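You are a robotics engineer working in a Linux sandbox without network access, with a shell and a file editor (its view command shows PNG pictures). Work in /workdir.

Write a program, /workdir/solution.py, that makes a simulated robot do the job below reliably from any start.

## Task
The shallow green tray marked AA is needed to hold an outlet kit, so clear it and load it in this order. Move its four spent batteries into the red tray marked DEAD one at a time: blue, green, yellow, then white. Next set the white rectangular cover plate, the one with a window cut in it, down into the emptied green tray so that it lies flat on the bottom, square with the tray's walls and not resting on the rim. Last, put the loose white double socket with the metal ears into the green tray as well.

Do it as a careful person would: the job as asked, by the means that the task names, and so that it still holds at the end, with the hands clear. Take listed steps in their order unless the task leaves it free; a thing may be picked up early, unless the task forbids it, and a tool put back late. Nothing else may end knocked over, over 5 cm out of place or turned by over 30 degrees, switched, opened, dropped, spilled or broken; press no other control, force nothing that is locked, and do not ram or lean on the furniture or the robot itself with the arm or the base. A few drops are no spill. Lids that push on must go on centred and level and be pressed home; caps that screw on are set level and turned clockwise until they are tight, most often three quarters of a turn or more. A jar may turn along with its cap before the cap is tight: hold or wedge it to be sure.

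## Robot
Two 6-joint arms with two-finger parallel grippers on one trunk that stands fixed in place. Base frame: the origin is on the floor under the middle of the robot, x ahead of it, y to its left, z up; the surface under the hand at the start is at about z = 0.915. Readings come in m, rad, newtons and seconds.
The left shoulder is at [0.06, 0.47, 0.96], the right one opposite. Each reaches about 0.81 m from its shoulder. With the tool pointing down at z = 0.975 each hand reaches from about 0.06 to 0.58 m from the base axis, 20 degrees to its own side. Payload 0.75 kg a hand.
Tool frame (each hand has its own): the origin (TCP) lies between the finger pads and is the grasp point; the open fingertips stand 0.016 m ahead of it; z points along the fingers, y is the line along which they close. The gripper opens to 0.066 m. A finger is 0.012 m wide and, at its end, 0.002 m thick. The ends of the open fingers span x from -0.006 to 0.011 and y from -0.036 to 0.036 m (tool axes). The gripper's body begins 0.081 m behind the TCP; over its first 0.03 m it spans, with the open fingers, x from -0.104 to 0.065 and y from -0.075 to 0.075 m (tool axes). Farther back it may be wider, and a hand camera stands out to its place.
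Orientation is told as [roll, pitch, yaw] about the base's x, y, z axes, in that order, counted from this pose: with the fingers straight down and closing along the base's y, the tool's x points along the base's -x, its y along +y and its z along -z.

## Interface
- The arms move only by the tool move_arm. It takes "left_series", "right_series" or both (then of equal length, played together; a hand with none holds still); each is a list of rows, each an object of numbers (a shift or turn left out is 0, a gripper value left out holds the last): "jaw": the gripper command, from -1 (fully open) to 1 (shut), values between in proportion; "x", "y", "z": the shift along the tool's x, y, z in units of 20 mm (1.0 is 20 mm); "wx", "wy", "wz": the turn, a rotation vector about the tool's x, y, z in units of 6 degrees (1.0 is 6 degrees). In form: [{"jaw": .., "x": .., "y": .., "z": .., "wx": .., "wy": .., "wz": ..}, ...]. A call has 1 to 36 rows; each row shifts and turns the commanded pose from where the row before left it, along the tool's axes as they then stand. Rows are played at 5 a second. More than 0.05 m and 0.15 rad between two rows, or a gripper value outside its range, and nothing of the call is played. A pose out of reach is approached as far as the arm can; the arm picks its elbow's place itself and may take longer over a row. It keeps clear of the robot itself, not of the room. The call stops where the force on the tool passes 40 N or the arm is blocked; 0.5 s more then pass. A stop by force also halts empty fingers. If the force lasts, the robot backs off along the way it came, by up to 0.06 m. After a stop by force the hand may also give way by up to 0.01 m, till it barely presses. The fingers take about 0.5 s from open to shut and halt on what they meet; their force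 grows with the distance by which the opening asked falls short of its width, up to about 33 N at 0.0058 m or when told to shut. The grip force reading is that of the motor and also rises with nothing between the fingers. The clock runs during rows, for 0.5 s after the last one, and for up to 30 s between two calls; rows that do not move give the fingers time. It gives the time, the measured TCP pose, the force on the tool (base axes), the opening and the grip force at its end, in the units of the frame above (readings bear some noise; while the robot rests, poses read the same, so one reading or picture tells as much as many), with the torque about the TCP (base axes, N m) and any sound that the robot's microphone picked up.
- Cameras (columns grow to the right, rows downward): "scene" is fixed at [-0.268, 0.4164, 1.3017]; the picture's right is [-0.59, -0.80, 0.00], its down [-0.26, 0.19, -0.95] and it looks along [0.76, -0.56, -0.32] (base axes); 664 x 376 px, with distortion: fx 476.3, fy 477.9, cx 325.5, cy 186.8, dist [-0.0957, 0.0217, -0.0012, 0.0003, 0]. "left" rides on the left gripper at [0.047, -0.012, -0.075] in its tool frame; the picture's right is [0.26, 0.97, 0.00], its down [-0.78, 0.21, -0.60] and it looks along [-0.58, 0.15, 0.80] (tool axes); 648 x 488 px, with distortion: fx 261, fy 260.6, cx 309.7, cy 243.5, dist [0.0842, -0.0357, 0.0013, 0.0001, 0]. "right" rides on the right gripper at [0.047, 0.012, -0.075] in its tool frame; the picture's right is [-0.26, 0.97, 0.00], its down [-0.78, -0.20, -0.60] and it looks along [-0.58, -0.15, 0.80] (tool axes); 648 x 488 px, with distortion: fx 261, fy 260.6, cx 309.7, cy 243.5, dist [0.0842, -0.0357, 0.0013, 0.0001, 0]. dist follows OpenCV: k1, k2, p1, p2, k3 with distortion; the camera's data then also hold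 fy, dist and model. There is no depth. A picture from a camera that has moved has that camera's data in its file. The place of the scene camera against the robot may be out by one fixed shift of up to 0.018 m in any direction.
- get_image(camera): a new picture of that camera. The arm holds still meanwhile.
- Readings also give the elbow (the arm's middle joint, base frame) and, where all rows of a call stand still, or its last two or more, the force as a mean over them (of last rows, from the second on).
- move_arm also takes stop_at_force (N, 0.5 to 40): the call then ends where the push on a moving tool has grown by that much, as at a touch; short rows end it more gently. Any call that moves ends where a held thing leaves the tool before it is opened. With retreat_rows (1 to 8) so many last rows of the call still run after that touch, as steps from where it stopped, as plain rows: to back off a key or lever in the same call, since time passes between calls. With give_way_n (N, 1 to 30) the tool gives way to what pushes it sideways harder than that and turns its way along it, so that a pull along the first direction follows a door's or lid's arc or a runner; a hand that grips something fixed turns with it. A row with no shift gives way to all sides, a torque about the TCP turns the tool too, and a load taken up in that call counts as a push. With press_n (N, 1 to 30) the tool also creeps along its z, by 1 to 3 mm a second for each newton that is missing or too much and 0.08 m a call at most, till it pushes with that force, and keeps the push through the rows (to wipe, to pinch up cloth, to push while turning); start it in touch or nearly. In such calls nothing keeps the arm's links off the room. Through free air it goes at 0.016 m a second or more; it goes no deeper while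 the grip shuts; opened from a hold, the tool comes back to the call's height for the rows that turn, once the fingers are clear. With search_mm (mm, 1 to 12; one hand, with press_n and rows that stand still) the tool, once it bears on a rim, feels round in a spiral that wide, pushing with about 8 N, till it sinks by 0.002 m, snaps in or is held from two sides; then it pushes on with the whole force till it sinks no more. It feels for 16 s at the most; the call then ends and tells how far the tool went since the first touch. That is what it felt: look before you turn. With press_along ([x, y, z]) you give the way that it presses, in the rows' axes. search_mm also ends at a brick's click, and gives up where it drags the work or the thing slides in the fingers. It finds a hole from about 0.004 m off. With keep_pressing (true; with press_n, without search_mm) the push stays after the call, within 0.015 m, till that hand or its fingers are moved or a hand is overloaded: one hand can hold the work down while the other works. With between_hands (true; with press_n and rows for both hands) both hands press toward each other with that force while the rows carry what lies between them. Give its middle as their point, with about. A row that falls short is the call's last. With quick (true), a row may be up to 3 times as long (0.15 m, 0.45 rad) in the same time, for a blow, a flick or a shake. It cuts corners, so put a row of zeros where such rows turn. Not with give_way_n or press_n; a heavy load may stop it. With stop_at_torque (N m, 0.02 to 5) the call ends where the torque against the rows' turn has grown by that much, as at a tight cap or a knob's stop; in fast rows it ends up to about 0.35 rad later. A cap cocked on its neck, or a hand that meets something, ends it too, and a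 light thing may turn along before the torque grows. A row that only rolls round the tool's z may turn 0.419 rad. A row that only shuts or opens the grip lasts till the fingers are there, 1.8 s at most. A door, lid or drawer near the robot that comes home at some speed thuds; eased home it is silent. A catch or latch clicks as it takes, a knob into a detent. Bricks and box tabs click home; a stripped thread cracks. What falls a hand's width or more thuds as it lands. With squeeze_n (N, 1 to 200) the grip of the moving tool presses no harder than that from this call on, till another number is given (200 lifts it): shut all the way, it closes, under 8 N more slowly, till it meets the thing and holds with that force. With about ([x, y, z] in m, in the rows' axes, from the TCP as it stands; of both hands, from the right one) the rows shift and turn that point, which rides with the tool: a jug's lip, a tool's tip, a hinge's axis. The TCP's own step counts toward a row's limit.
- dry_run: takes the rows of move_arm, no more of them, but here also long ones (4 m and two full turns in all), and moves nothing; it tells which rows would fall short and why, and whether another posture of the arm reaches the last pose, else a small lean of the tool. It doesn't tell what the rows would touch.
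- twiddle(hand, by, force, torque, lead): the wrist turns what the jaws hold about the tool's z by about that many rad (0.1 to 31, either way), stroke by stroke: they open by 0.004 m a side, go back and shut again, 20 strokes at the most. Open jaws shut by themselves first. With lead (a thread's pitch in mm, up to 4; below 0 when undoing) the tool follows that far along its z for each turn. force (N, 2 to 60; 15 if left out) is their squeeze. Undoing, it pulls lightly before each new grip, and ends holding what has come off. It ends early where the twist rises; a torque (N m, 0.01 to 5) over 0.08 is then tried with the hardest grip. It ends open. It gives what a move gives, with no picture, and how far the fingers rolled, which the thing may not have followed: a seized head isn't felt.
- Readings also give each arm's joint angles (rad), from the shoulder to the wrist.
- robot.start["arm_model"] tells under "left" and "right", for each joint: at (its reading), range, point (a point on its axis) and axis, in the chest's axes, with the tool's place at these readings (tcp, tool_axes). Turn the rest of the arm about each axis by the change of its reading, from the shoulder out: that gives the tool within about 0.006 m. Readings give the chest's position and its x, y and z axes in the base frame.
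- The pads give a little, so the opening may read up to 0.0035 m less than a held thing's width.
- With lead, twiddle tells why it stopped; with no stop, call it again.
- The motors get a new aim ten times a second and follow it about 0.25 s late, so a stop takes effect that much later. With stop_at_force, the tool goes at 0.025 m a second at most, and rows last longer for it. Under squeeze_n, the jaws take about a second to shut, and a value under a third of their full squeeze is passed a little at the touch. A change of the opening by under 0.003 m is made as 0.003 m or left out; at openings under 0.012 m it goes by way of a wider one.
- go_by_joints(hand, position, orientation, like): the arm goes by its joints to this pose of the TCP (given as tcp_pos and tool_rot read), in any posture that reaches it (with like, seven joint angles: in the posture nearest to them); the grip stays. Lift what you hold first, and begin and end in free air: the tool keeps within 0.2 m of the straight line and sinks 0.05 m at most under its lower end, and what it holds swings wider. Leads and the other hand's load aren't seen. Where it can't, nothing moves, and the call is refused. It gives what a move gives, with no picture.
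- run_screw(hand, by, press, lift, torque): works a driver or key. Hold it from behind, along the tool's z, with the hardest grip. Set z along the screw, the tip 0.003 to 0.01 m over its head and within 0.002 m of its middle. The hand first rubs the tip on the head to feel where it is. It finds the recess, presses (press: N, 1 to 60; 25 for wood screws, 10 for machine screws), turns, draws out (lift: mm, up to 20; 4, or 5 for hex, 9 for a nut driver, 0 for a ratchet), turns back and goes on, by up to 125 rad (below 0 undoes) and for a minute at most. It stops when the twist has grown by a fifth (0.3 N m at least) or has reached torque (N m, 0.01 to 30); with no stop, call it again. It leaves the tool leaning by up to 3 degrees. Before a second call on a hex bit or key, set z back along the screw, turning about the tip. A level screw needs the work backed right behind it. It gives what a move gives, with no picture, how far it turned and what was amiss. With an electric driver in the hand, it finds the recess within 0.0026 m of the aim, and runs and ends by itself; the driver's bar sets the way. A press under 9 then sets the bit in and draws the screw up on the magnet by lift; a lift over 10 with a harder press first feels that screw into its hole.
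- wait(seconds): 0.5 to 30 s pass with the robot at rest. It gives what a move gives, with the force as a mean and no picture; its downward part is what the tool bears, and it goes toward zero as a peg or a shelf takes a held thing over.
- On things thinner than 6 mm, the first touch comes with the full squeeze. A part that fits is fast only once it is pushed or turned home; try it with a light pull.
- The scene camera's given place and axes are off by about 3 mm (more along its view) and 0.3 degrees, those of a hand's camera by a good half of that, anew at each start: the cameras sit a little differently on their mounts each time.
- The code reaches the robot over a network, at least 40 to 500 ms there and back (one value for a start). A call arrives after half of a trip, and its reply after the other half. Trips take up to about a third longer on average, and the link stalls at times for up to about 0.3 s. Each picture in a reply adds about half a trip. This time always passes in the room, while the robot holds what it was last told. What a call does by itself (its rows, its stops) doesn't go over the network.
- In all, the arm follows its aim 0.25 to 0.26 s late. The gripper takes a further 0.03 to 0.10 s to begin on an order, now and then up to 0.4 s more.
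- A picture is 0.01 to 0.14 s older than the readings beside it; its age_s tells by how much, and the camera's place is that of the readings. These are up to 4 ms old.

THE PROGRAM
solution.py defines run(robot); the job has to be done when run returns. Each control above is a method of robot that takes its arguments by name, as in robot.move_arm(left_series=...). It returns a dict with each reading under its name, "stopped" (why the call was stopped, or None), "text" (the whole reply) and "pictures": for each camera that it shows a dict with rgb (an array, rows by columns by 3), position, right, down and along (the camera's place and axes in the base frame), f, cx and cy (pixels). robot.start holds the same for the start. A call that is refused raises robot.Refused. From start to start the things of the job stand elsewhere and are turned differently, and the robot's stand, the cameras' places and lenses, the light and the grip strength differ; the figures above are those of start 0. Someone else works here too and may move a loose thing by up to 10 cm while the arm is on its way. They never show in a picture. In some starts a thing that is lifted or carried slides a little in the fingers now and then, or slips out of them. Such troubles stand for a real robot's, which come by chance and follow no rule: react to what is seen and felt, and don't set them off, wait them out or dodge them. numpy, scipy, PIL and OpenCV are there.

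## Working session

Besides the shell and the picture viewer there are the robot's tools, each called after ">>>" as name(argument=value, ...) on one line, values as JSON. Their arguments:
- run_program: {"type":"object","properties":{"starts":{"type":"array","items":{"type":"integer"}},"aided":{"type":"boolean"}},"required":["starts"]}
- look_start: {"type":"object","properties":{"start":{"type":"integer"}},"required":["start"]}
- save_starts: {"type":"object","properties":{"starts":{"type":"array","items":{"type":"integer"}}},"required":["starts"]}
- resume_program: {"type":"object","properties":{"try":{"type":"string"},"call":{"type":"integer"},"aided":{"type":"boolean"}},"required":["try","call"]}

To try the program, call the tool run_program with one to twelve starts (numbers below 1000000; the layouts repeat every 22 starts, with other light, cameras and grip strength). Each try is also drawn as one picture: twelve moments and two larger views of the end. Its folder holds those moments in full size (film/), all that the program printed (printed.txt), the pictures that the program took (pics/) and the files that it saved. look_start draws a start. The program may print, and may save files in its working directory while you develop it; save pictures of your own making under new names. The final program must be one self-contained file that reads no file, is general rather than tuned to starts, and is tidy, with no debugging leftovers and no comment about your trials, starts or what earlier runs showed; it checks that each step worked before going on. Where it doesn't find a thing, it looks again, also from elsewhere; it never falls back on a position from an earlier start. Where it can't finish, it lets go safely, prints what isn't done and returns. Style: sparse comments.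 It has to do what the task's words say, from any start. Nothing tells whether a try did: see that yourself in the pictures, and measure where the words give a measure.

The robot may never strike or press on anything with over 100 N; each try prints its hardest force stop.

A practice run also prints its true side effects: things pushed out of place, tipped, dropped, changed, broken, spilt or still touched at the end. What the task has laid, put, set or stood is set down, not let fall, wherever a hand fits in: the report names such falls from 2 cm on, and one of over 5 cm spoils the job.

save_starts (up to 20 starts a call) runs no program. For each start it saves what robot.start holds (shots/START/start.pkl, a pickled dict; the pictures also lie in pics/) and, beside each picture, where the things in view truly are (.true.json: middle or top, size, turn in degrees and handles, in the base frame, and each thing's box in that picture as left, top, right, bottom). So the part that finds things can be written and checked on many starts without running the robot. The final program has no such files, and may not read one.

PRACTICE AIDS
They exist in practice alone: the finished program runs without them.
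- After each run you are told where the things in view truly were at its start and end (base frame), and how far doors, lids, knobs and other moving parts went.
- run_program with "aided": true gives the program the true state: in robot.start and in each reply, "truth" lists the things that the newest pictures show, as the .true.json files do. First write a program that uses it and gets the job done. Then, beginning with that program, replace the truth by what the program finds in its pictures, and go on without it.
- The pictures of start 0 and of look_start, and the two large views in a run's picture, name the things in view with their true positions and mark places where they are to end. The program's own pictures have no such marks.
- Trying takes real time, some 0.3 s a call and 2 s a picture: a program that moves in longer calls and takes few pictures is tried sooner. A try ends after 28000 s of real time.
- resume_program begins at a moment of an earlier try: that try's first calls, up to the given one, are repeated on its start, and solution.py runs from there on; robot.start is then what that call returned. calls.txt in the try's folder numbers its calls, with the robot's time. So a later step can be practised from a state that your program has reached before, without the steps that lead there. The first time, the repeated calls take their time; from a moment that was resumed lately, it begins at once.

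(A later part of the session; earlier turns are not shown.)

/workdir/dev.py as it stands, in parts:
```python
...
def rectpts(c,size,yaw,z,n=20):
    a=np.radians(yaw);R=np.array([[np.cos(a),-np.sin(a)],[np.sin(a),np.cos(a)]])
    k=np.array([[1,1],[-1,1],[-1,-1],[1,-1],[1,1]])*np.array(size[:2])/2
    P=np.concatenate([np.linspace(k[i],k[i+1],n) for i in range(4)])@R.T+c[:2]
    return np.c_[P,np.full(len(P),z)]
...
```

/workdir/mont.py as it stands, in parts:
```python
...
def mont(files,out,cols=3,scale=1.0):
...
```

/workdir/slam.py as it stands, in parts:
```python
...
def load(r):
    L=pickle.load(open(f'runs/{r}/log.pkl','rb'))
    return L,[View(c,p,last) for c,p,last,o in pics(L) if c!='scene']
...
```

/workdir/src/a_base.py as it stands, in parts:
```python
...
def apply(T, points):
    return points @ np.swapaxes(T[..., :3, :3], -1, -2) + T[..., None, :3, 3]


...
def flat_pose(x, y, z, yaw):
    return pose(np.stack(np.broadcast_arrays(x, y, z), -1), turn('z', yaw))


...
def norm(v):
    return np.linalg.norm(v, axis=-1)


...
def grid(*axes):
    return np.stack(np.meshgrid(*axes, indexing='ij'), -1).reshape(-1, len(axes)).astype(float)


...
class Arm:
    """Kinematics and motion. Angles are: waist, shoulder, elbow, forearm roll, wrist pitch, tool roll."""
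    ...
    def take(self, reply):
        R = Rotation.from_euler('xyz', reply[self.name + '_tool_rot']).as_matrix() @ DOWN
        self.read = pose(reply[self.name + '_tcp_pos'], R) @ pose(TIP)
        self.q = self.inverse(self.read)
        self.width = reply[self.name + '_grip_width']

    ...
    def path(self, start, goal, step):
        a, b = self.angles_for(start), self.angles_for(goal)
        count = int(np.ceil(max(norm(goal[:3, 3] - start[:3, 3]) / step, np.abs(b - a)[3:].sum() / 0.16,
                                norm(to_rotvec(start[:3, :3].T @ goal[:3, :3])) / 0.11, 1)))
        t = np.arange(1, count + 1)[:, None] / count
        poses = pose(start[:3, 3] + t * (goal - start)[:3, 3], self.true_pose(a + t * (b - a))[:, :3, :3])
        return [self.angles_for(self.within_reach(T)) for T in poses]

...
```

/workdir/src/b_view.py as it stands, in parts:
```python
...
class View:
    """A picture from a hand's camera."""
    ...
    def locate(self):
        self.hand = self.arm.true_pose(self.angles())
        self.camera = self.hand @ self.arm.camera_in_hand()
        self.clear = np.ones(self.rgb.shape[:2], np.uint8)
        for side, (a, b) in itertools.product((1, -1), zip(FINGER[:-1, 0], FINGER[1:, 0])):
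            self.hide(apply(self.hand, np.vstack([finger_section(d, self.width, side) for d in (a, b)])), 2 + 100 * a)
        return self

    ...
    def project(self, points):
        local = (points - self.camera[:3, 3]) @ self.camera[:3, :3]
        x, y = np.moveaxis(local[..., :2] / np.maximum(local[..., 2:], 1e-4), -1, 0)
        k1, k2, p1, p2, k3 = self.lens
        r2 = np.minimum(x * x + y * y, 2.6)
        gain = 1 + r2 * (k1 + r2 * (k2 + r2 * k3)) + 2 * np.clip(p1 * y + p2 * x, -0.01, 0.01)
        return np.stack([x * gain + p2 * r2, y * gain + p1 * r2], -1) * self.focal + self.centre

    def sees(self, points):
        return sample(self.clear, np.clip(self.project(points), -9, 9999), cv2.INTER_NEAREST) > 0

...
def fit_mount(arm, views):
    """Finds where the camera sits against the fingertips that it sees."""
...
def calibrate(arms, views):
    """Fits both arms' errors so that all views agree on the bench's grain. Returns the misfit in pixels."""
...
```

```bash
cd /workdir && cat exp1.py devlog.py lay.py mont.py dev.py; ls; ls runs runs/008_start3
```

```text
SURVEY = [(0.27, 0.14, 0.20, 0, 0), (0.39, 0.10, 0.18, -10, 0), (0.40, -0.03, 0.12, -50, 28), (0.40, 0.15, 0.12, -110, 0),
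          (0.45, 0.28, 0.18, 0, 0), (0.36, 0.25, 0.14, 60, 0), (0.26, 0.38, 0.21, 0, 0)]
def upright(arm, x, y, z, yaw, lean=0):
    p = np.array([x, y, BENCH + z]); axis = unit(np.cross(p - arm.shoulder, UP))
    return arm.within_reach(pose(p, from_rotvec(np.radians(lean) * axis) @ turn('z', np.radians(yaw)) @ DOWN))
def run(robot):
    arms = [Arm(robot, 'left'), Arm(robot, 'right')]
    def go(arm, T, **k):
        trim = arm.lag_trim.copy()
        if k.pop('fine', 0): T = arm.true_pose(arm.q + arm.joint_error(T, .015))
        if arm.travel(T, **k): arm.travel(T, **k)
        s = arm.sense; T = arm.within_reach(T)
        robot.log[-1][2]['dbg'] = (arm.name, arm.q, arm.levers(arm.q), s, arm.joint_error(T, .005), trim, (arm.pose - T)[:3, 3], k.get('step', .025), norm(arm.wrist(arm.read)))
    views = []
    go(arms[1], upright(arms[1], .26, -.38, .21, 0))
    for arm in arms:
        for x, y, z, yaw, lean in SURVEY[::arm.side]:
            go(arm, upright(arm, x, y * arm.side, z, yaw * arm.side, lean), jaw=OPEN); views.append(View(arm))
        fit_mount(arm, [v for v in views if v.arm is arm])
    print('cal', calibrate(arms, views))
    T = {}
    for k, a, o in robot.log:
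        for t in o.get('truth', []):
            n = t['name'] + str(t.get('size', [0])[0])
            if n in ('parts bin0.1', 'parts bin0.13', 'cover plate0.07', 'spare outlet0.034'): T[n] = t
    rng = np.random.default_rng(int(abs(arms[0].q[0]) * 1e6))
    for arm in arms[::-1]:
        for n, t in sorted(T.items(), key=lambda t: arm.side * t[1]['centre'][1]):
            c = np.array(t['centre']); d = c - arm.shoulder
            if norm(d[:2]) > .68: continue
            yaw = np.degrees(np.arctan2(d[1], d[0])) + rng.uniform(-60, 60) * (1 if norm(d[:2]) < .6 else .4)
            go(arm, upright(arm, c[0], c[1], .1, yaw), jaw=OPEN); View(arm)
            G = upright(arm, c[0], c[1], t['foot_top_z'][1] - BENCH + (.02 if norm(d[:2]) < .62 else .035), yaw)
            go(arm, G, step=.012, jaw=.03 if 'outlet' not in n else OPEN)
            for i in range(1): go(arm, G, step=.006, fine=1)
            View(arm)
            go(arm, upright(arm, c[0], c[1], .1, yaw))
        go(arm, upright(arm, .26, .38 * arm.side, .21, 0))


# ---- development logger (never part of the final program)
import pickle as _pickle, time as _time
class _Logged:
    def __init__(self, robot):
        self._r = robot; self.start = robot.start; self.Refused = robot.Refused; self.log = [('start', None, robot.start)]
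    def __getattr__(self, name):
        def call(**kw):
            try: out = getattr(self._r, name)(**kw)
            except self.Refused as e:
                self.log.append((name, kw, {'refused': str(e)})); print('REFUSED', name, e); raise
            self.log.append((name, kw, out))
            if out.get('stopped'): print('STOPPED', len(self.log) - 1, out['stopped'])
            return out
        return call
_run = run
def run(robot):
    import sys, io
    r = _Logged(robot); t = _time.time(); old = sys.stdout; buf = io.StringIO()
    class Tee:
        def write(s, x): buf.write(x if not x.strip() else x)
        def flush(s): pass
    sys.stdout = Tee(); globals()['_R'] = r
    try: _run(r)
    finally:
        sys.stdout = old
        _pickle.dump(r.log, open('log.pkl', 'wb')); open('out.txt', 'w').write(buf.getvalue())
        print('\n'.join(l for l in buf.getvalue().split('\n') if l and not l.startswith('#'))[-900:])
        print('real %.0f s, cpu %.0f s' % (_time.time() - t, _time.process_time()))
import json,pickle,sys,numpy as np
def layout(s):
    T={}
    for c in ['scene','left','right']:
        for t in json.load(open(f'shots/{s}/pics/000_{c}.true.json'))['things']:
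            T[(t['name'],tuple(t.get('centre',t.get('top'))))]=t
    L={'bat':[],'other':[]}
    for t in T.values():
        n=t['name']
        if n=='AA battery': L['bat'].append(t)
        elif n=='parts bin' and t['size'][0]==0.1: L['red']=t
        elif n=='parts bin' and t['size'][0]==0.13: L['green']=t
        elif n=='cover plate': L['plate']=t
        elif n=='spare outlet': L['outlet']=t
        else: L['other'].append(t)
    return L
def tilt(p,side):
    r=np.hypot(p[0]-.06,p[1]-side*.47)
    for t in range(0,90):
        a=np.radians(t)
        if np.hypot(r-.21*np.sin(a),.93+.21*np.cos(a)-.96)<.59: return t
    return 99
if __name__=='__main__':
    names={}
    for s in range(22):
        L=layout(s)
        f=lambda t:'%2d/%2d'%(tilt(t['centre'],1),tilt(t['centre'],-1))
        print(s,'bat',[f(b) for b in (L['bat'][0],L['bat'][-1])],*[k+' '+f(L[k]) for k in('red','green','plate','outlet')])
    for s in range(40):
        for t in layout(s)['other']:
            if 'size' in t: names.setdefault(t['name'],[]).append((s,t.get('centre'),t['size'],t['yaw']))
    for n,v in names.items(): print(n,len(v),v[0])
    print([(v[0],v[1][:2]) for v in names['battery tester']])
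import sys,cv2,numpy as np
def mont(files,out,cols=3,scale=1.0):
    ims=[cv2.imread(f) if isinstance(f,str) else f for f in files]
    ims=[cv2.resize(i,None,fx=scale,fy=scale,interpolation=cv2.INTER_AREA if scale<1 else cv2.INTER_CUBIC) for i in ims]
    h=max(i.shape[0] for i in ims); w=max(i.shape[1] for i in ims)
    rows=(len(ims)+cols-1)//cols
    M=np.zeros((rows*h,cols*w,3),np.uint8)
    for k,i in enumerate(ims):
        r,c=divmod(k,cols); M[r*h:r*h+i.shape[0],c*w:c*w+i.shape[1]]=i
        if isinstance(files[k],str): cv2.putText(M,files[k][-28:],(c*w+3,r*h+12),0,0.4,(0,255,255),1)
    cv2.imwrite(out,M)
if __name__=='__main__':
    mont(sys.argv[4:],sys.argv[1],int(sys.argv[2]),float(sys.argv[3]))
import numpy as np,cv2,pickle
from scipy.spatial.transform import Rotation as Rot
from mont import mont
R0=np.diag([-1.,1,-1])
def rot(rpy): return Rot.from_euler('xyz',rpy).as_matrix()@R0
def camR(p):
    R=np.array([p['right'],p['down'],p['along']]).T
    u,s,v=np.linalg.svd(R); return u@v
def proj(p,X,R=None,c=None):
    R=camR(p) if R is None else R; c=p['position'] if c is None else c
    q=(np.asarray(X)-c)@R
    x=q[...,0]/q[...,2];y=q[...,1]/q[...,2];r2=x*x+y*y
    k1,k2,p1,p2,k3=p['dist']; rr=np.minimum(r2,2.6)
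    d=1+k1*rr+k2*rr*rr+k3*rr**3
    return np.stack([p['f']*(x*d+2*p1*x*y+p2*(r2+2*x*x))+p['cx'],p['fy']*(y*d+p1*(r2+2*y*y)+2*p2*x*y)+p['cy']],-1),q[...,2]
def rectpts(c,size,yaw,z,n=20):
    a=np.radians(yaw);R=np.array([[np.cos(a),-np.sin(a)],[np.sin(a),np.cos(a)]])
    k=np.array([[1,1],[-1,1],[-1,-1],[1,-1],[1,1]])*np.array(size[:2])/2
    P=np.concatenate([np.linspace(k[i],k[i+1],n) for i in range(4)])@R.T+c[:2]
    return np.c_[P,np.full(len(P),z)]
def draw(im,p,X,col,R=None,c=None,s=1):
    u,z=proj(p,X,R,c)
    for i in range(len(u)-1):
        if z[i]>0.02 and z[i+1]>0.02 and np.abs(u[i:i+2]).max()<2000: cv2.line(im,tuple(np.round(((u[i]+.5)*s-.5)*16).astype(int)),tuple(np.round(((u[i+1]+.5)*s-.5)*16).astype(int)),col,1,cv2.LINE_AA,4)
def pics(log):
    last=None
    for k,a,o in log:
        if 'time' in o: last=o
        for c,p in o.get('pictures',{}).items(): yield c,p,last,o
IDX=[0,1,3,4,5,6]
def expm(v): return cv2.Rodrigues(np.asarray(v,float))[0]
def logm(R): return Rot.from_matrix(R).as_rotvec()
class Kin:
    def __init__(s,st,h):
        m=st['arm_model'][h]; c=np.array([0,0,.96])
        s.q0=np.array(m['at'])[IDX]; s.pt=np.array(m['point'])[IDX]+c; ax=np.array(m['axis'])[IDX]; s.ax=ax/np.linalg.norm(ax,axis=1)[:,None]
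        s.p=np.array(m['tcp'])+c; R=np.array(m['tool_axes']).T; u,_,v=np.linalg.svd(R); s.R=u@v
    def fk(s,q,jac=False):
        R=np.eye(3);t=np.zeros(3);A=[];P=[]
        for i in range(6):
            A.append(R@s.ax[i]);P.append(R@s.pt[i]+t)
            E=expm(s.ax[i]*(q[i]-s.q0[i])); t=t+R@(s.pt[i]-E@s.pt[i]); R=R@E
        p=R@s.p+t
        if jac:
            A=np.array(A);P=np.array(P); return p,R@s.R,np.vstack([np.cross(A,p-P).T,A.T])
        return p,R@s.R
    def ik(s,p,R,q):
        q=np.array(q,float)
        for i in range(30):
            a,B,J=s.fk(q,True); e=np.r_[p-a,logm(R@B.T)]
            q+=np.linalg.solve(J.T@J+1e-8*np.eye(6),J.T@e)
        return q
dev.py
devlog.py
exp1.py
lay.py
mont.py
pics
probe2_head.py
probe_head.py
runs
shots
slam.py
solution.py
src
start0
t1.py
t2.py
t3.py
v
runs:
003_start0
004_start5
005_start1
006_start1
006_start10
007_start2
008_start21
008_start3
008_start4
008_start8

runs/008_start3:
calls.txt
film
film.png
log.pkl
out.txt
pics
printed.txt
solution.py
```

```bash
cd /workdir && cat > t4.py <<'E'
import pickle,numpy as np,sys
np.set_printoptions(precision=1,suppress=True,linewidth=200)
for r in sys.argv[1:]:
    log=pickle.load(open(f'runs/{r}/log.pkl','rb'))
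    print(r)
    for i,(k,a,o) in enumerate(log):
        if k=='move_arm':
            h='left' if 'left_series' in a else 'right'
            d=o.get('dbg')
            print(i,h[0],len(a[h+'_series']),'t%.0f'%o['time'],np.array(o[h+'_tcp_pos'])*100,'F',np.array(o[h+'_ft_force']),'STOP' if o['stopped'] else '', (d[6]*1000,d[7],round(d[8],3)) if d else '')
E
python3 t4.py 008_start3; python3 - <<'E'
import pickle
log=pickle.load(open('/workdir/runs/008_start3/log.pkl','rb'))
for i in (35,36,63): print(log[i][2]['text'][:600]);print()
E
```

```text
008_start3
2 r 7 t3 [ 26.3 -37.9 114.1] F [10.2  6.2  8.7]  (array([-1.4,  1.2,  0.3]), 0.025, np.float64(0.441))
4 l 19 t8 [ 27.4  14.1 112.8] F [ -9.4  16.1 -14.1]  (array([ 0.4,  1.2, -2.5]), 0.025, np.float64(0.538))
6 l 8 t11 [ 39.3  10.2 111.1] F [-19.1  21.5 -17.7]  (array([0.3, 1.2, 0.5]), 0.025, np.float64(0.591))
8 l 11 t14 [ 39.8  -2.7 104.5] F [ 0.8 -1.1  4.8]  (array([-0. , -0.2, -6.1]), 0.025, np.float64(0.573))
10 l 13 t18 [ 39.7  14.7 105.3] F [ 17.1 -17.    7.4]  (array([-1.8,  0.7,  2.8]), 0.025, np.float64(0.551))
12 l 21 t23 [ 45.4  28.2 111.3] F [ 0.1 -1.5 -6.6]  (array([0.4, 2.2, 2.9]), 0.025, np.float64(0.561))
14 l 12 t26 [ 36.1  25.3 107.1] F [14.4 -9.8  8.5]  (array([-1.1, -0.7,  0.1]), 0.025, np.float64(0.483))
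16 l 12 t30 [ 26.3  38.2 114.2] F [ 9.4 -5.2  9.7]  (array([-1.1,  1.7,  1.1]), 0.025, np.float64(0.441))
18 r 3 t32 [ 26.2 -38.1 114.1] F [-9.  -0.4 -9.6]  (array([-2.3, -0.6,  0.6]), 0.025, np.float64(0.44))
20 r 12 t35 [ 36.2 -25.4 107.1] F [-12.3 -10.3  -7.5]  (array([ 0.3, -0.3,  0.1]), 0.025, np.float64(0.485))
22 r 12 t38 [ 45.4 -28.1 110.9] F [-19.5  -7.6 -13.1]  (array([-0.2, -1. , -1.1]), 0.025, np.float64(0.56))
24 r 22 t44 [ 39.9 -14.6 105. ] F [-16.4 -17.  -10.4]  (array([ 0.8, -0.2, -0.7]), 0.025, np.float64(0.551))
26 r 13 t47 [ 39.7   2.7 105.1] F [-14.3 -24.4  -9.1]  (array([-1.1,  0. ,  0.7]), 0.025, np.float64(0.573))
28 r 11 t51 [ 39.3  -9.9 111.1] F [-21.  -22.  -19.4]  (array([-0. ,  1.6,  0.3]), 0.025, np.float64(0.591))
30 r 8 t53 [ 27.4 -14.1 113.2] F [12.5 17.5 10.8]  (array([ 0. , -0.9,  1.2]), 0.025, np.float64(0.541))
32 r 14 t64 [ 38.6   9.  103.2] F [-16.  -27.4  -9.8]  (array([-1.9, -0.9,  1.1]), 0.025, np.float64(0.586))
34 r 5 t66 [ 38.8   9.1 100.6] F [-18.7 -28.9 -10. ]  (array([-0.5, -0.8,  0.4]), 0.012, np.float64(0.588))
35 r 3 t68 [ 38.7   9.  100.6] F [-11.5 -20.3  -9.5] STOP 
36 r 3 t69 [ 38.8   9.2 100.7] F [-11.3 -19.   -9. ] STOP (array([0.2, 0.1, 0.9]), 0.006, np.float64(0.587))
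38 r 3 t71 [ 38.8   9.1 105.2] F [-1.1 -3.7 -9.8]  (array([ 0.5,  0.1, 21.3]), 0.025, np.float64(0.589))
39 r 15 t74 [ 47.2 -10.4 104.2] F [-21.8 -18.7 -12.3]  (array([ 0.7,  2.6, 12.6]), 0.025, np.float64(0.589))
41 r 9 t77 [ 47.3 -10.4  98.1] F [6.2 4.8 8. ]  (array([ 1.2,  2. , 10.5]), 0.012, np.float64(0.585))
42 r 4 t79 [ 47.2 -10.5  97.9] F [1.9 2.1 4.3]  (array([0.5, 1. , 9. ]), 0.006, np.float64(0.585))
44 r 4 t80 [ 47.1 -10.6 104.3] F [ 0.2 -0.2 -8.9]  (array([ 0.1, -0. , 13.7]), 0.025, np.float64(0.588))
45 r 8 t83 [ 33.  -13.5 103.7] F [14.5 16.3  6.9]  (array([ 0.9, -0. ,  7.1]), 0.025, np.float64(0.502))
47 r 8 t85 [ 32.9 -13.4  98. ] F [2.  3.1 7.2]  (array([0.7, 2.1, 4.5]), 0.012, np.float64(0.475))
48 r 3 t87 [ 32.9 -13.4  97.9] F [-3.4 -3.   0.6]  (array([0.9, 1.4, 3.8]), 0.006, np.float64(0.475))
50 r 6 t89 [ 32.9 -13.6 104. ] F [ 0.4 -2.4 -8.5]  (array([-0.1, -0.6, 10.1]), 0.025, np.float64(0.503))
51 r 13 t92 [ 34.8 -32.5 103.1] F [11.6  6.3  3.5]  (array([0.8, 0.3, 0.8]), 0.025, np.float64(0.413))
53 r 9 t95 [ 34.7 -32.5  95.5] F [3.2 0.3 7.9]  (array([1.3, 0.9, 0.1]), 0.012, np.float64(0.369))
54 r 3 t96 [ 34.7 -32.5  95.5] F [-11.9  -7.4  -4.4]  (array([ 1.5,  1.2, -0.1]), 0.006, np.float64(0.369))
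56 r 6 t98 [ 34.7 -32.5 103.3] F [  1.1  -0.4 -10.2]  (array([-0.1,  0.7,  2.2]), 0.025, np.float64(0.414))
57 r 8 t101 [ 26.8 -38.6 113.8] F [ 0.8  2.4 -9.6]  (array([ 0.2, -4.9, -2.7]), 0.025, np.float64(0.435))
58 l 25 t106 [ 33.  -13.5 102.8] F [-13.8  31.5 -10.5]  (array([ 1.2,  0.3, -0.1]), 0.025, np.float64(0.592))
60 l 7 t109 [ 33.1 -13.6  99.5] F [ 0.5 -1.3  5.6]  (array([ 1.4, -0.2,  4.8]), 0.012, np.float64(0.593))
61 l 3 t110 [ 32.9 -13.4  98.6] F [-3.1  7.8  1.6]  (array([-0.2,  1.9, -4.4]), 0.006, np.float64(0.592))
63 l 5 t112 [ 32.8 -13.4 100.4] F [-4.6  9.2 -1.7] STOP 
64 l 3 t113 [ 32.9 -13.6 104.4] F [-2.4  5.6 -9.8]  (array([ 0.5, -1.4, 16.1]), 0.025, np.float64(0.594))
65 l 15 t117 [ 39.6   9.3 103.6] F [-0.1 -0.7  2.4]  (array([-1.2,  0.9,  4.8]), 0.025, np.float64(0.576))
67 l 7 t119 [39.8  9.2 99.5] F [ 4.7 -5.4  8.1]  (array([ 0.7, -0.4,  4.1]), 0.012, np.float64(0.559))
68 l 3 t120 [39.8  9.1 99.5] F [-12.6  14.7  -6.1]  (array([ 1.1, -1.7,  4.2]), 0.006, np.float64(0.559))
70 l 4 t122 [ 39.6   9.1 103.3] F [-19.3  21.4 -11.8]  (array([-1.4, -0.5,  1.9]), 0.025, np.float64(0.576))
71 l 16 t126 [ 25.9  38.1 114.3] F [ 8.4 -4.5  7.6]  (array([-2.7,  2.4,  1.9]), 0.025, np.float64(0.441))
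time: 67.6
left_tcp_pos: [0.2607, 0.3832, 1.141]
left_tool_rot: [-0.002, 0.0, -0.001]
left_ft_force: [2.4, -0.2, 3.7]
left_ft_torque: [0.16, 0.38, 0.03]
left_grip_width: 0.066
left_grip_force: 0.0
left_joint angles: [0.407, -0.426, 0.0, 1.717, 0.002, 1.85, 0.405]
left_elbow: [-0.004, 0.498, 1.258]
right_tcp_pos: [0.3874, 0.0903, 1.0065]
right_tool_rot: [0.168, -0.52, 0.684]
right_ft_force: [-11.5, -20.3, -9.5]
right_ft_torque: [0.3, -0.22, -0.01]
right_grip_width: 0.03
right_grip_force: 0.1
right_joint angles: [1.047, 0.75, 0.0, 0.691, -0.019, 1.155, 0.319]
right_elbow: [0.184, -0.255, 1.1391]

time: 69.0
left_tcp_pos: [0.2608, 0.3832, 1.141]
left_tool_rot: [-0.002, -0.002, -0.002]
left_ft_force: [2.1, -0.4, 2.8]
left_ft_torque: [0.11, 0.34, -0.02]
left_grip_width: 0.066
left_grip_force: 0.0
left_joint angles: [0.407, -0.426, 0.0, 1.717, 0.002, 1.85, 0.405]
left_elbow: [-0.004, 0.498, 1.258]
right_tcp_pos: [0.3884, 0.0915, 1.0066]
right_tool_rot: [0.171, -0.531, 0.682]
right_ft_force: [-11.3, -19.0, -9.0]
right_ft_torque: [0.29, -0.2, 0.04]
right_grip_width: 0.03
right_grip_force: 0.1
right_joint angles: [1.047, 0.749, 0.0, 0.696, -0.019, 1.143, 0.319]
right_elbow: [0.184, -0.255, 1.

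time: 111.7
left_tcp_pos: [0.3284, -0.134, 1.0041]
left_tool_rot: [0.002, -0.576, -1.187]
left_ft_force: [-4.6, 9.2, -1.7]
left_ft_torque: [-0.29, -0.25, 0.02]
left_grip_width: 0.066
left_grip_force: 0.1
left_joint angles: [1.147, 0.792, 0.0, 0.634, 0.021, 1.14, -0.044]
left_elbow: [0.165, 0.2371, 1.1279]
right_tcp_pos: [0.2672, -0.3867, 1.1409]
right_tool_rot: [0.011, -0.045, 0.014]
right_ft_force: [-2.7, -0.2, -5.1]
right_ft_torque: [0.01, -0.39, -0.04]
right_grip_width: 0.03
right_grip_force: 0.0
right_joint angles: [0.387, -0.44, 0.0, 1.728, -0.007, 1.808, 0.372]
right_elbow: [-0.0081, -0.
```

```bash
cd /workdir && cat > off.py <<'E'
"""Offline replay of logged runs."""
import pickle,os,glob,sys,types,numpy as np,cv2
from mont import mont
def module(parts=None):
    m=types.ModuleType('sol')
    for f in parts or sorted(glob.glob('/workdir/src/*.py')):
        exec(compile(open(f).read(),f,'exec'),m.__dict__)
    return m
S=module()
class Stub:
    class Refused(Exception): pass
    def get_image(s,camera): return s.next
def key(t):
    n=t['name']; sz=t.get('size',[0])[0]
    if n=='parts bin': return 'red' if sz==0.1 else 'green' if sz==0.13 else None
    return {'cover plate':'plate','spare outlet':'outlet','AA battery':'bat'}.get(n)
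def load(run,nsurvey=14,redo=False):
    log=pickle.load(open(f'/workdir/runs/{run}/log.pkl','rb'))
    r=Stub(); r.start=log[0][2]
    arms=[S.Arm(r,'left'),S.Arm(r,'right')]; views=[]
    for i,(k,a,o) in enumerate(log):
        if 'left_tcp_pos' in o:
            for arm in arms: arm.take(o)
        if k=='get_image' and a['camera']!='scene':
            r.next=o; v=S.View(arms[a['camera']=='right']); v.truth=o.get('truth',[]); v.call=i; views.append(v)
    f=f'/workdir/runs/{run}/cal.pkl'
    if os.path.exists(f) and not redo:
        for arm,c in zip(arms,pickle.load(open(f,'rb'))): arm.mount,arm.mount_shift,arm.calibration=c
    else:
        for arm in arms: S.fit_mount(arm,[v for v in views[:nsurvey] if v.arm is arm])
        print('cal',S.calibrate(arms,views[:nsurvey]))
        pickle.dump([(a.mount,a.mount_shift,a.calibration) for a in arms],open(f,'wb'))
    for v in views: v.locate()
    return arms,views,log
def bgr(v,s=1):
    im=np.ascontiguousarray(v.rgb[...,::-1].clip(0,255).astype(np.uint8))
    return cv2.resize(im,None,fx=s,fy=s,interpolation=cv2.INTER_CUBIC) if s!=1 else im
def line(im,v,X,col,s=1):
    u=v.project(X); z=((X-v.camera[:3,3])@v.camera[:3,2])
    for i in range(len(u)-1):
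        if z[i]>0.02 and z[i+1]>0.02 and np.abs(u[i:i+2]).max()<2000: cv2.line(im,tuple(np.round(((u[i]+.5)*s-.5)*16).astype(int)),tuple(np.round(((u[i+1]+.5)*s-.5)*16).astype(int)),col,1,cv2.LINE_AA,4)
def dots(im,u,col,s=1,r=1):
    for p in u:
        if np.abs(p).max()<2000: cv2.circle(im,tuple(np.round(((p+.5)*s-.5)*16).astype(int)),int(r*16),col,-1,cv2.LINE_AA,4)
def truth_overlay(v,s=1):
    from dev import rectpts
    im=bgr(v,s)
    for t in v.truth:
        if key(t) and 'centre' in t:
            c=np.array(t['centre'])
            for z in (c[2]-t['size'][2]/2,c[2]+t['size'][2]/2): line(im,v,rectpts(c,t['size'],t['yaw'],z),(255,0,255),s)
    return im
E
cat > t5.py <<'E'
from off import *
for r in ['008_start3','008_start8','008_start4','008_start21','007_start2']:
    arms,views,log=load(r)
    print(r,len(views),[np.round(a.calibration*1000,1) for a in arms],[np.round(a.mount_shift*1000,1) for a in arms])
    ims=[]
    for v in views[14:]:
        im=truth_overlay(v); e=cv2.Canny(v.clear*255,10,100)>0; im[e]=(0,255,255); ims.append(im)
    mont(ims[:12],f'v/o_{r}.png',3,.9)
print(views[15].truth)
E
python3 t5.py
```

```text
cal 0.1876734336650527
008_start3 26 [array([ -7.8,  -0.4,   3.5,  12.1, -20. ,   2.2,  -2.5,  11.6,  -1.7,
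         2.3,   0.2,  -1. ,   1. ,   0.2,   2.2,  -1.3,  -0.2]), array([-12. ,  -5.8,  -6.6,  23.4,  35.4,  12.2, -11. ,  63. ,   3.5,
         1.8,  -2.9,  -1.1,   0.4,   0.6,  -1.1,  -4.5,  -0.1])] [array([-1.8,  0.7,  2.6]), array([-1.5, -1.5,  0.8])]
cal 0.16256794017684126
008_start8 26 [array([ 22.1,  -4.6,   4.5, -73. ,  11.3,   2.1,   9.2,  15.1,   3.4,
         3.5,   0. ,  -0.2,   0.3,   0.3,  -1.8,  -0.9,  -0.1]), array([-15.5,   0.5,  -3.5,  51.4,  10.8, -10.8,  -7.9,  14.2,   2.1,
        -3.5,   1.2,  -0.3,   0.4,   0.6,   0.7,  -1.3,  -0.2])] [array([0. , 0.2, 0.7]), array([-0.9, -0.4,  0.6])]
cal 0.2228699257591886
008_start4 26 [array([-10.4,   5.7,   4.6,  50.9,  13.7,  -3.3,   0.6, -15.7,   0.5,
        -3.5,   2. ,  -1.1,   0. ,  -0.1,   0.2,   0.7,  -0. ]), array([  3.9,   2.8,   0.1,   8.2, -26.8, -81. ,  -2. ,  10.8,  -2.8,
        -4. ,   1.1,  -1.1,   0.1,   0.1,   0.2,  -0.4,  -0.2])] [array([-1.4,  2.5,  2.2]), array([ 1.9,  0.1, -0.2])]
cal 0.24900874349693436
008_start21 24 [array([  3.5,  -3.7,  -7.7,  -3.1,  25. ,  13.6, -16.7,  76.8,   1.3,
        -1.1,   0.5,  -0.9,   0.2,   3.6,  -2.6,  -2. ,   0. ]), array([ 16.6,  12.2,   0.4, -51.6,  -8.3,  24.7,   8.5, -47.5,  -2.3,
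        -0.3,   2.7,  -1.1,   0.3,  -1.4,   1.2,   3. ,  -0. ])] [array([ 1.4,  1. , -2.1]), array([ 1.8, -0.8, -2.1])]
cal 0.18105287361402445
007_start2 19 [array([ -8.6,  -4.7,   7.1,  26.2,   3.2, -31. ,   6.5, -38.6,   0.3,
        -0.9,  -1.3,  -0.4,   0.6,  -0.7,  -2.3,  -0.2,  -0.3]), array([  5.4,  -2.2,  -2.5, -18.9,  17.4, -27.3,  -9.8,   0.2,   0.9,
         1.3,  -1.5,  -0.4,   0.5,  -0.4,  -0. ,   0.9,  -0.3])] [array([-1.6,  1.7, -1.8]), array([ 1.1, -0.3,  0.5])]
[{'name': 'AA battery', 'centre': [0.413, 0.146, 0.926], 'size': [0.048, 0.014, 0.014], 'yaw': 26.0, 'tilt': 15, 'foot_top_z': [0.917, 0.934]}, {'name': 'parts bin', 'centre': [0.4, 0.261, 0.935], 'size': [0.1, 0.09, 0.04], 'yaw': 173.0, 'tilt': 0, 'foot_top_z': [0.915, 0.955]}, {'name': 'AA battery', 'centre': [0.425, 0.121, 0.926], 'size': [0.048, 0.014, 0.014], 'yaw': 26.0, 'tilt': 15, 'foot_top_z': [0.917, 0.934]}, {'name': 'AA battery', 'centre': [0.437, 0.095, 0.926], 'size': [0.048, 0.014, 0.014], 'yaw': 26.0, 'tilt': 15, 'foot_top_z': [0.917, 0.934]}, {'name': 'AA battery', 'centre': [0.449, 0.07, 0.926], 'size': [0.048, 0.014, 0.014], 'yaw': 26.0, 'tilt': 15, 'foot_top_z': [0.917, 0.934]}, {'name': 'cover plate', 'centre': [0.302, -0.163, 0.917], 'size': [0.07, 0.114, 0.005], 'yaw': 161.0, 'tilt': 0, 'foot_top_z': [0.915, 0.92]}, {'name': 'aa bin', 'top': [0.431, 0.11, 0.919], 'size': [0.114, 0.074], 'yaw': -64.0}, {'name': 'spare outlet', 'centre': [0.251, 0.103, 0.928], 'size': [0.034, 0.104, 0.026], 'yaw': -155.0, 'tilt': 0, 'foot_top_z': [0.915, 0.941]}, {'name': 'parts bin', 'centre': [0.431, 0.11, 0.926], 'size': [0.13, 0.09, 0.022], 'yaw': -64.0, 'tilt': 0, 'foot_top_z': [0.915, 0.937]}, {'name': 'outlet tester', 'centre': [0.531, -0.017, 0.933], 'size': [0.036, 0.036, 0.079], 'yaw':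 -70.0, 'tilt': 90, 'foot_top_z': [0.915, 0.951]}, {'name': 'battery tester slider', 'centre': [0.57, 0.088, 0.942], 'handles': [[0.57, 0.08, 0.948]], 'moves': 'slides', 'axis': [0.0, 1.0, 0.0], 'now': -0.0, 'shut_open': [0.0, 0.024]}, {'name': 'wiring box', 'centre': [0.54, 0.25, 0.95], 'size': [0.057, 0.095, 0.07], 'yaw': -5.0, 'tilt': 0, 'foot_top_z': [0.915, 0.985]}, {'name': 'battery tester', 'centre': [0.58, 0.13, 0.93], 'size': [0.13, 0.075, 0.03], 'yaw': -90.0, 'tilt': 0, 'foot_top_z': [0.915, 0.945]}, {'name': 'voltage pen power key', 'centre': [0.522, 0.46, 0.937], 'handles': [[0.522, 0.46, 0.94]], 'moves': 'slides', 'axis': [0.0, 0.0, -1.0], 'now': -0.0, 'shut_open': [0.0, 0.003]}, {'name': 'voltage pen', 'centre': [0.526, 0.407, 0.925], 'size': [0.15, 0.02, 0.02], 'yaw': -86.0, 'tilt': 0, 'foot_top_z': [0.915, 0.935]}, {'name': 'nine volt battery', 'centre': [0.53, -0.14, 0.923], 'size': [0.048, 0.026, 0.017], 'yaw': -90.0, 'tilt': 0, 'foot_top_z': [0.915, 0.932]}]
```

View /workdir/v/o_008_start8.png

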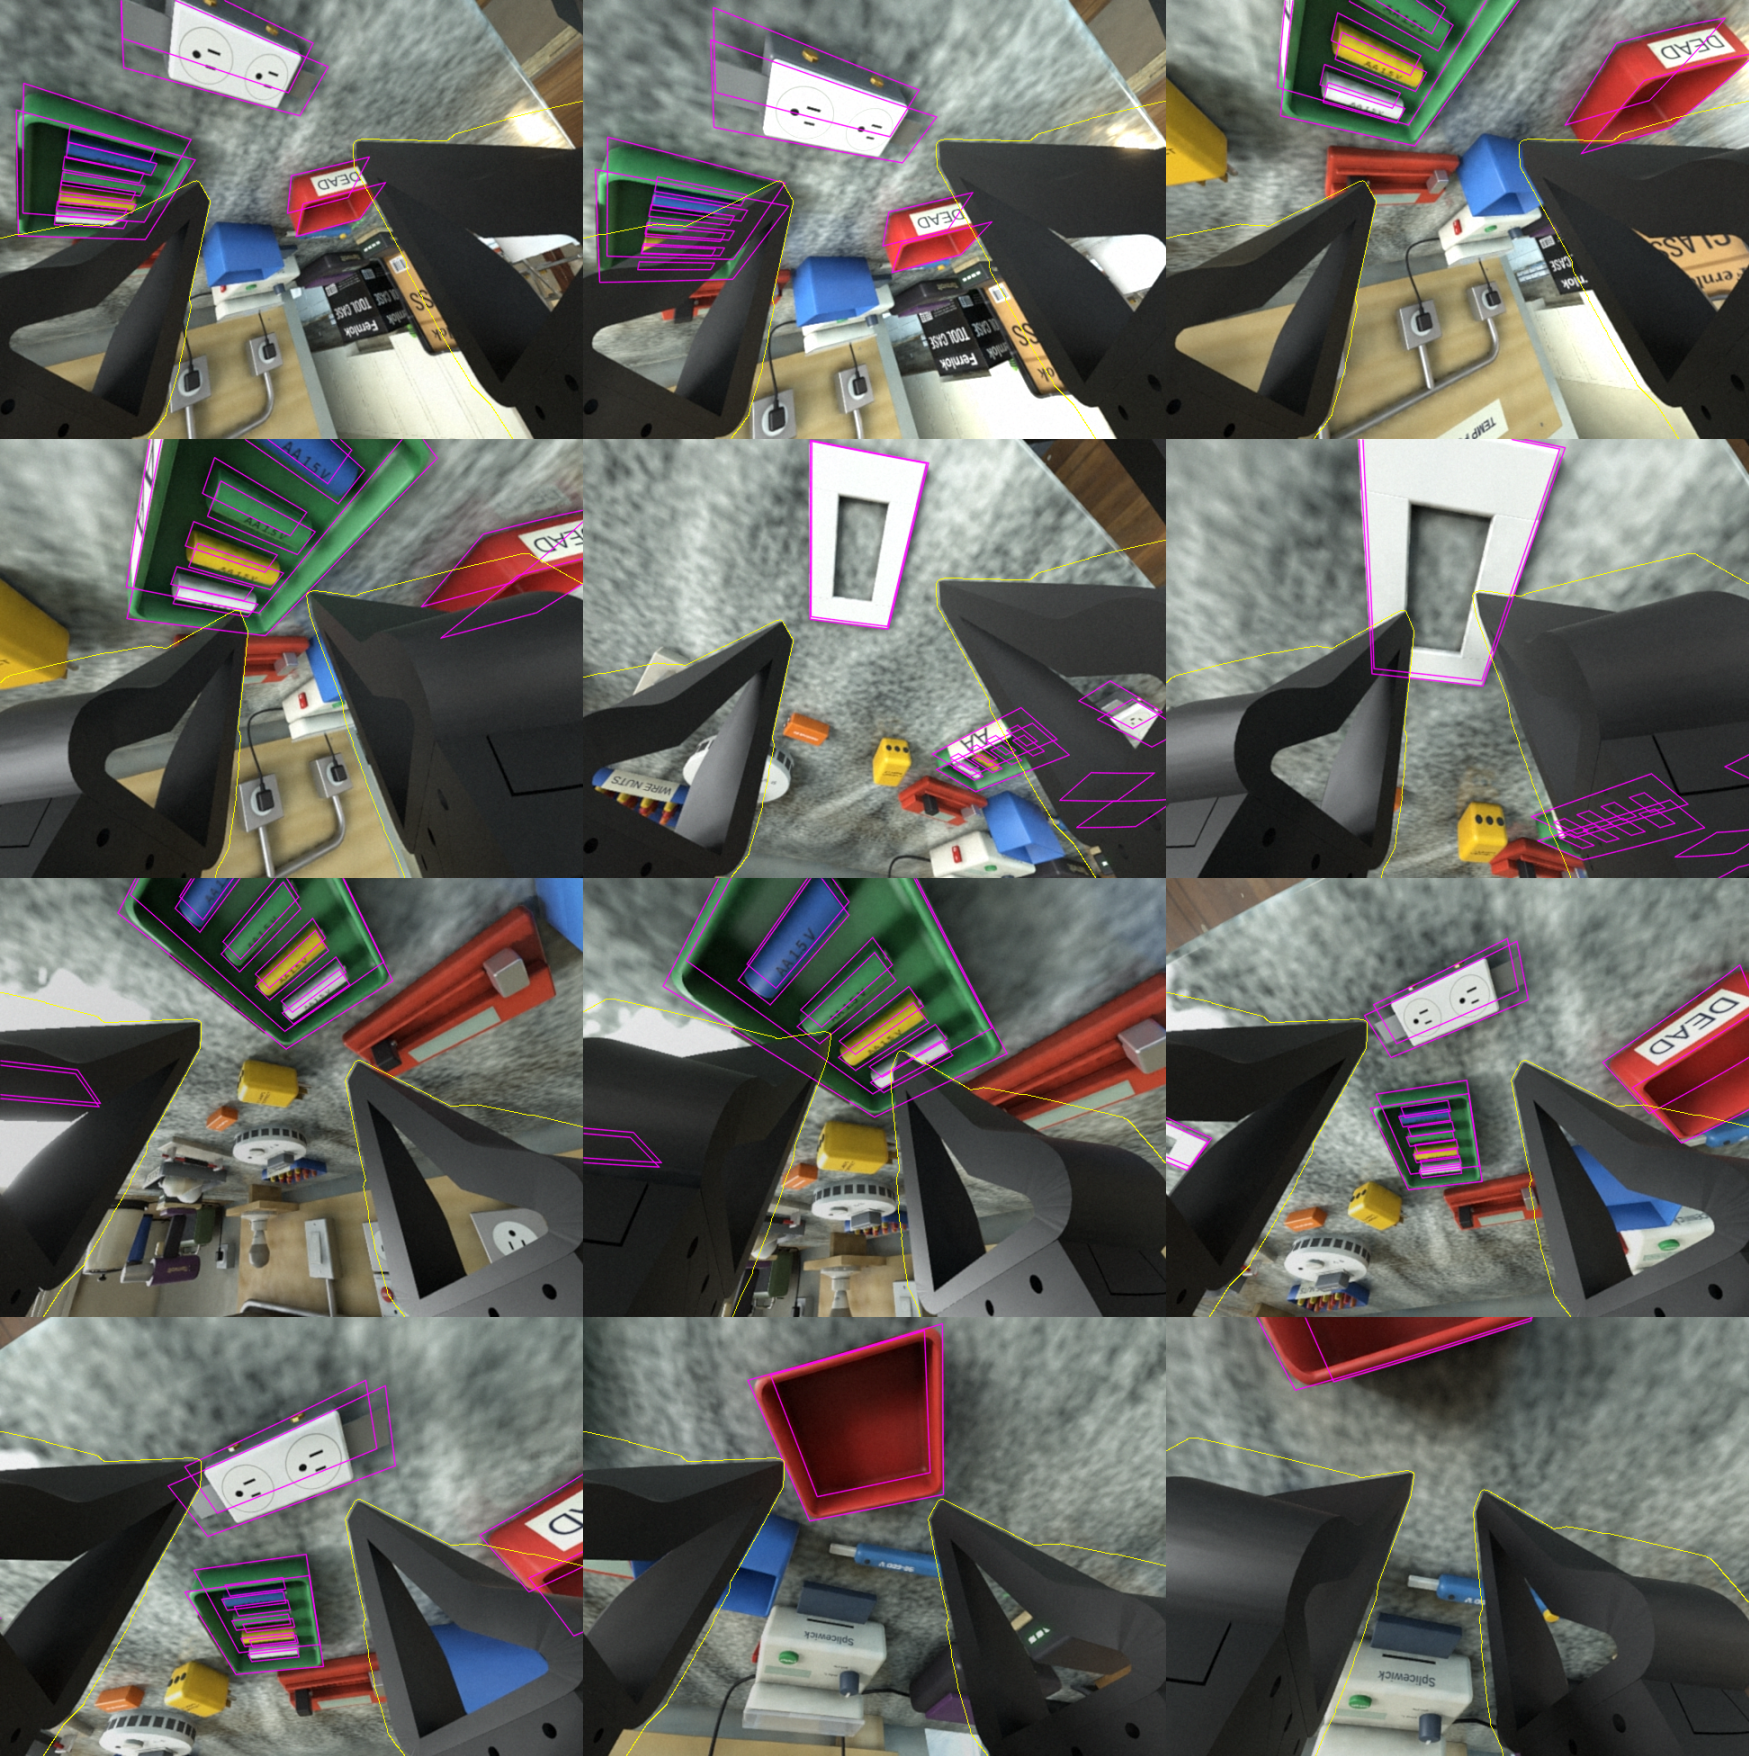

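```bash
cd /workdir && ls v | head -50
```

```text
003_start0.pose
004_start5.pose
006_start1.pose
006_start10.pose
a.png
b.png
c.png
o_007_start2.png
o_008_start21.png
o_008_start3.png
o_008_start4.png
o_008_start8.png
```

```bash
cd /workdir && cat > t6.py <<'E'
from off import *
ims=[]
for r in ['008_start3','008_start8','008_start4','008_start21','007_start2']:
    arms,views,log=load(r)
    c=[]
    for v in views:
        g=[t for t in v.truth if key(t)=='green']
        if not g: continue
        T=S.flat_pose(*g[0]['centre'],np.radians(g[0]['yaw']))
        P=S.apply(T,S.grid([-.05,0,.05],[-.03,0,.03],[0]))
        if v.sees(P).all(): c.append((S.norm(v.camera[:3,3]-T[:3,3]),id(v),v,T))
    for _,_,v,T in sorted(c)[:3]:
        u=v.project(T[:3,3][None])[0]
        im=cv2.getRectSubPix(bgr(v),(200,130),tuple(u))
        ims.append(cv2.resize(im,None,fx=3,fy=3,interpolation=cv2.INTER_CUBIC))
mont(ims,'v/a.png',3,1)
E
python3 t6.py
```

```text
(no output)
```

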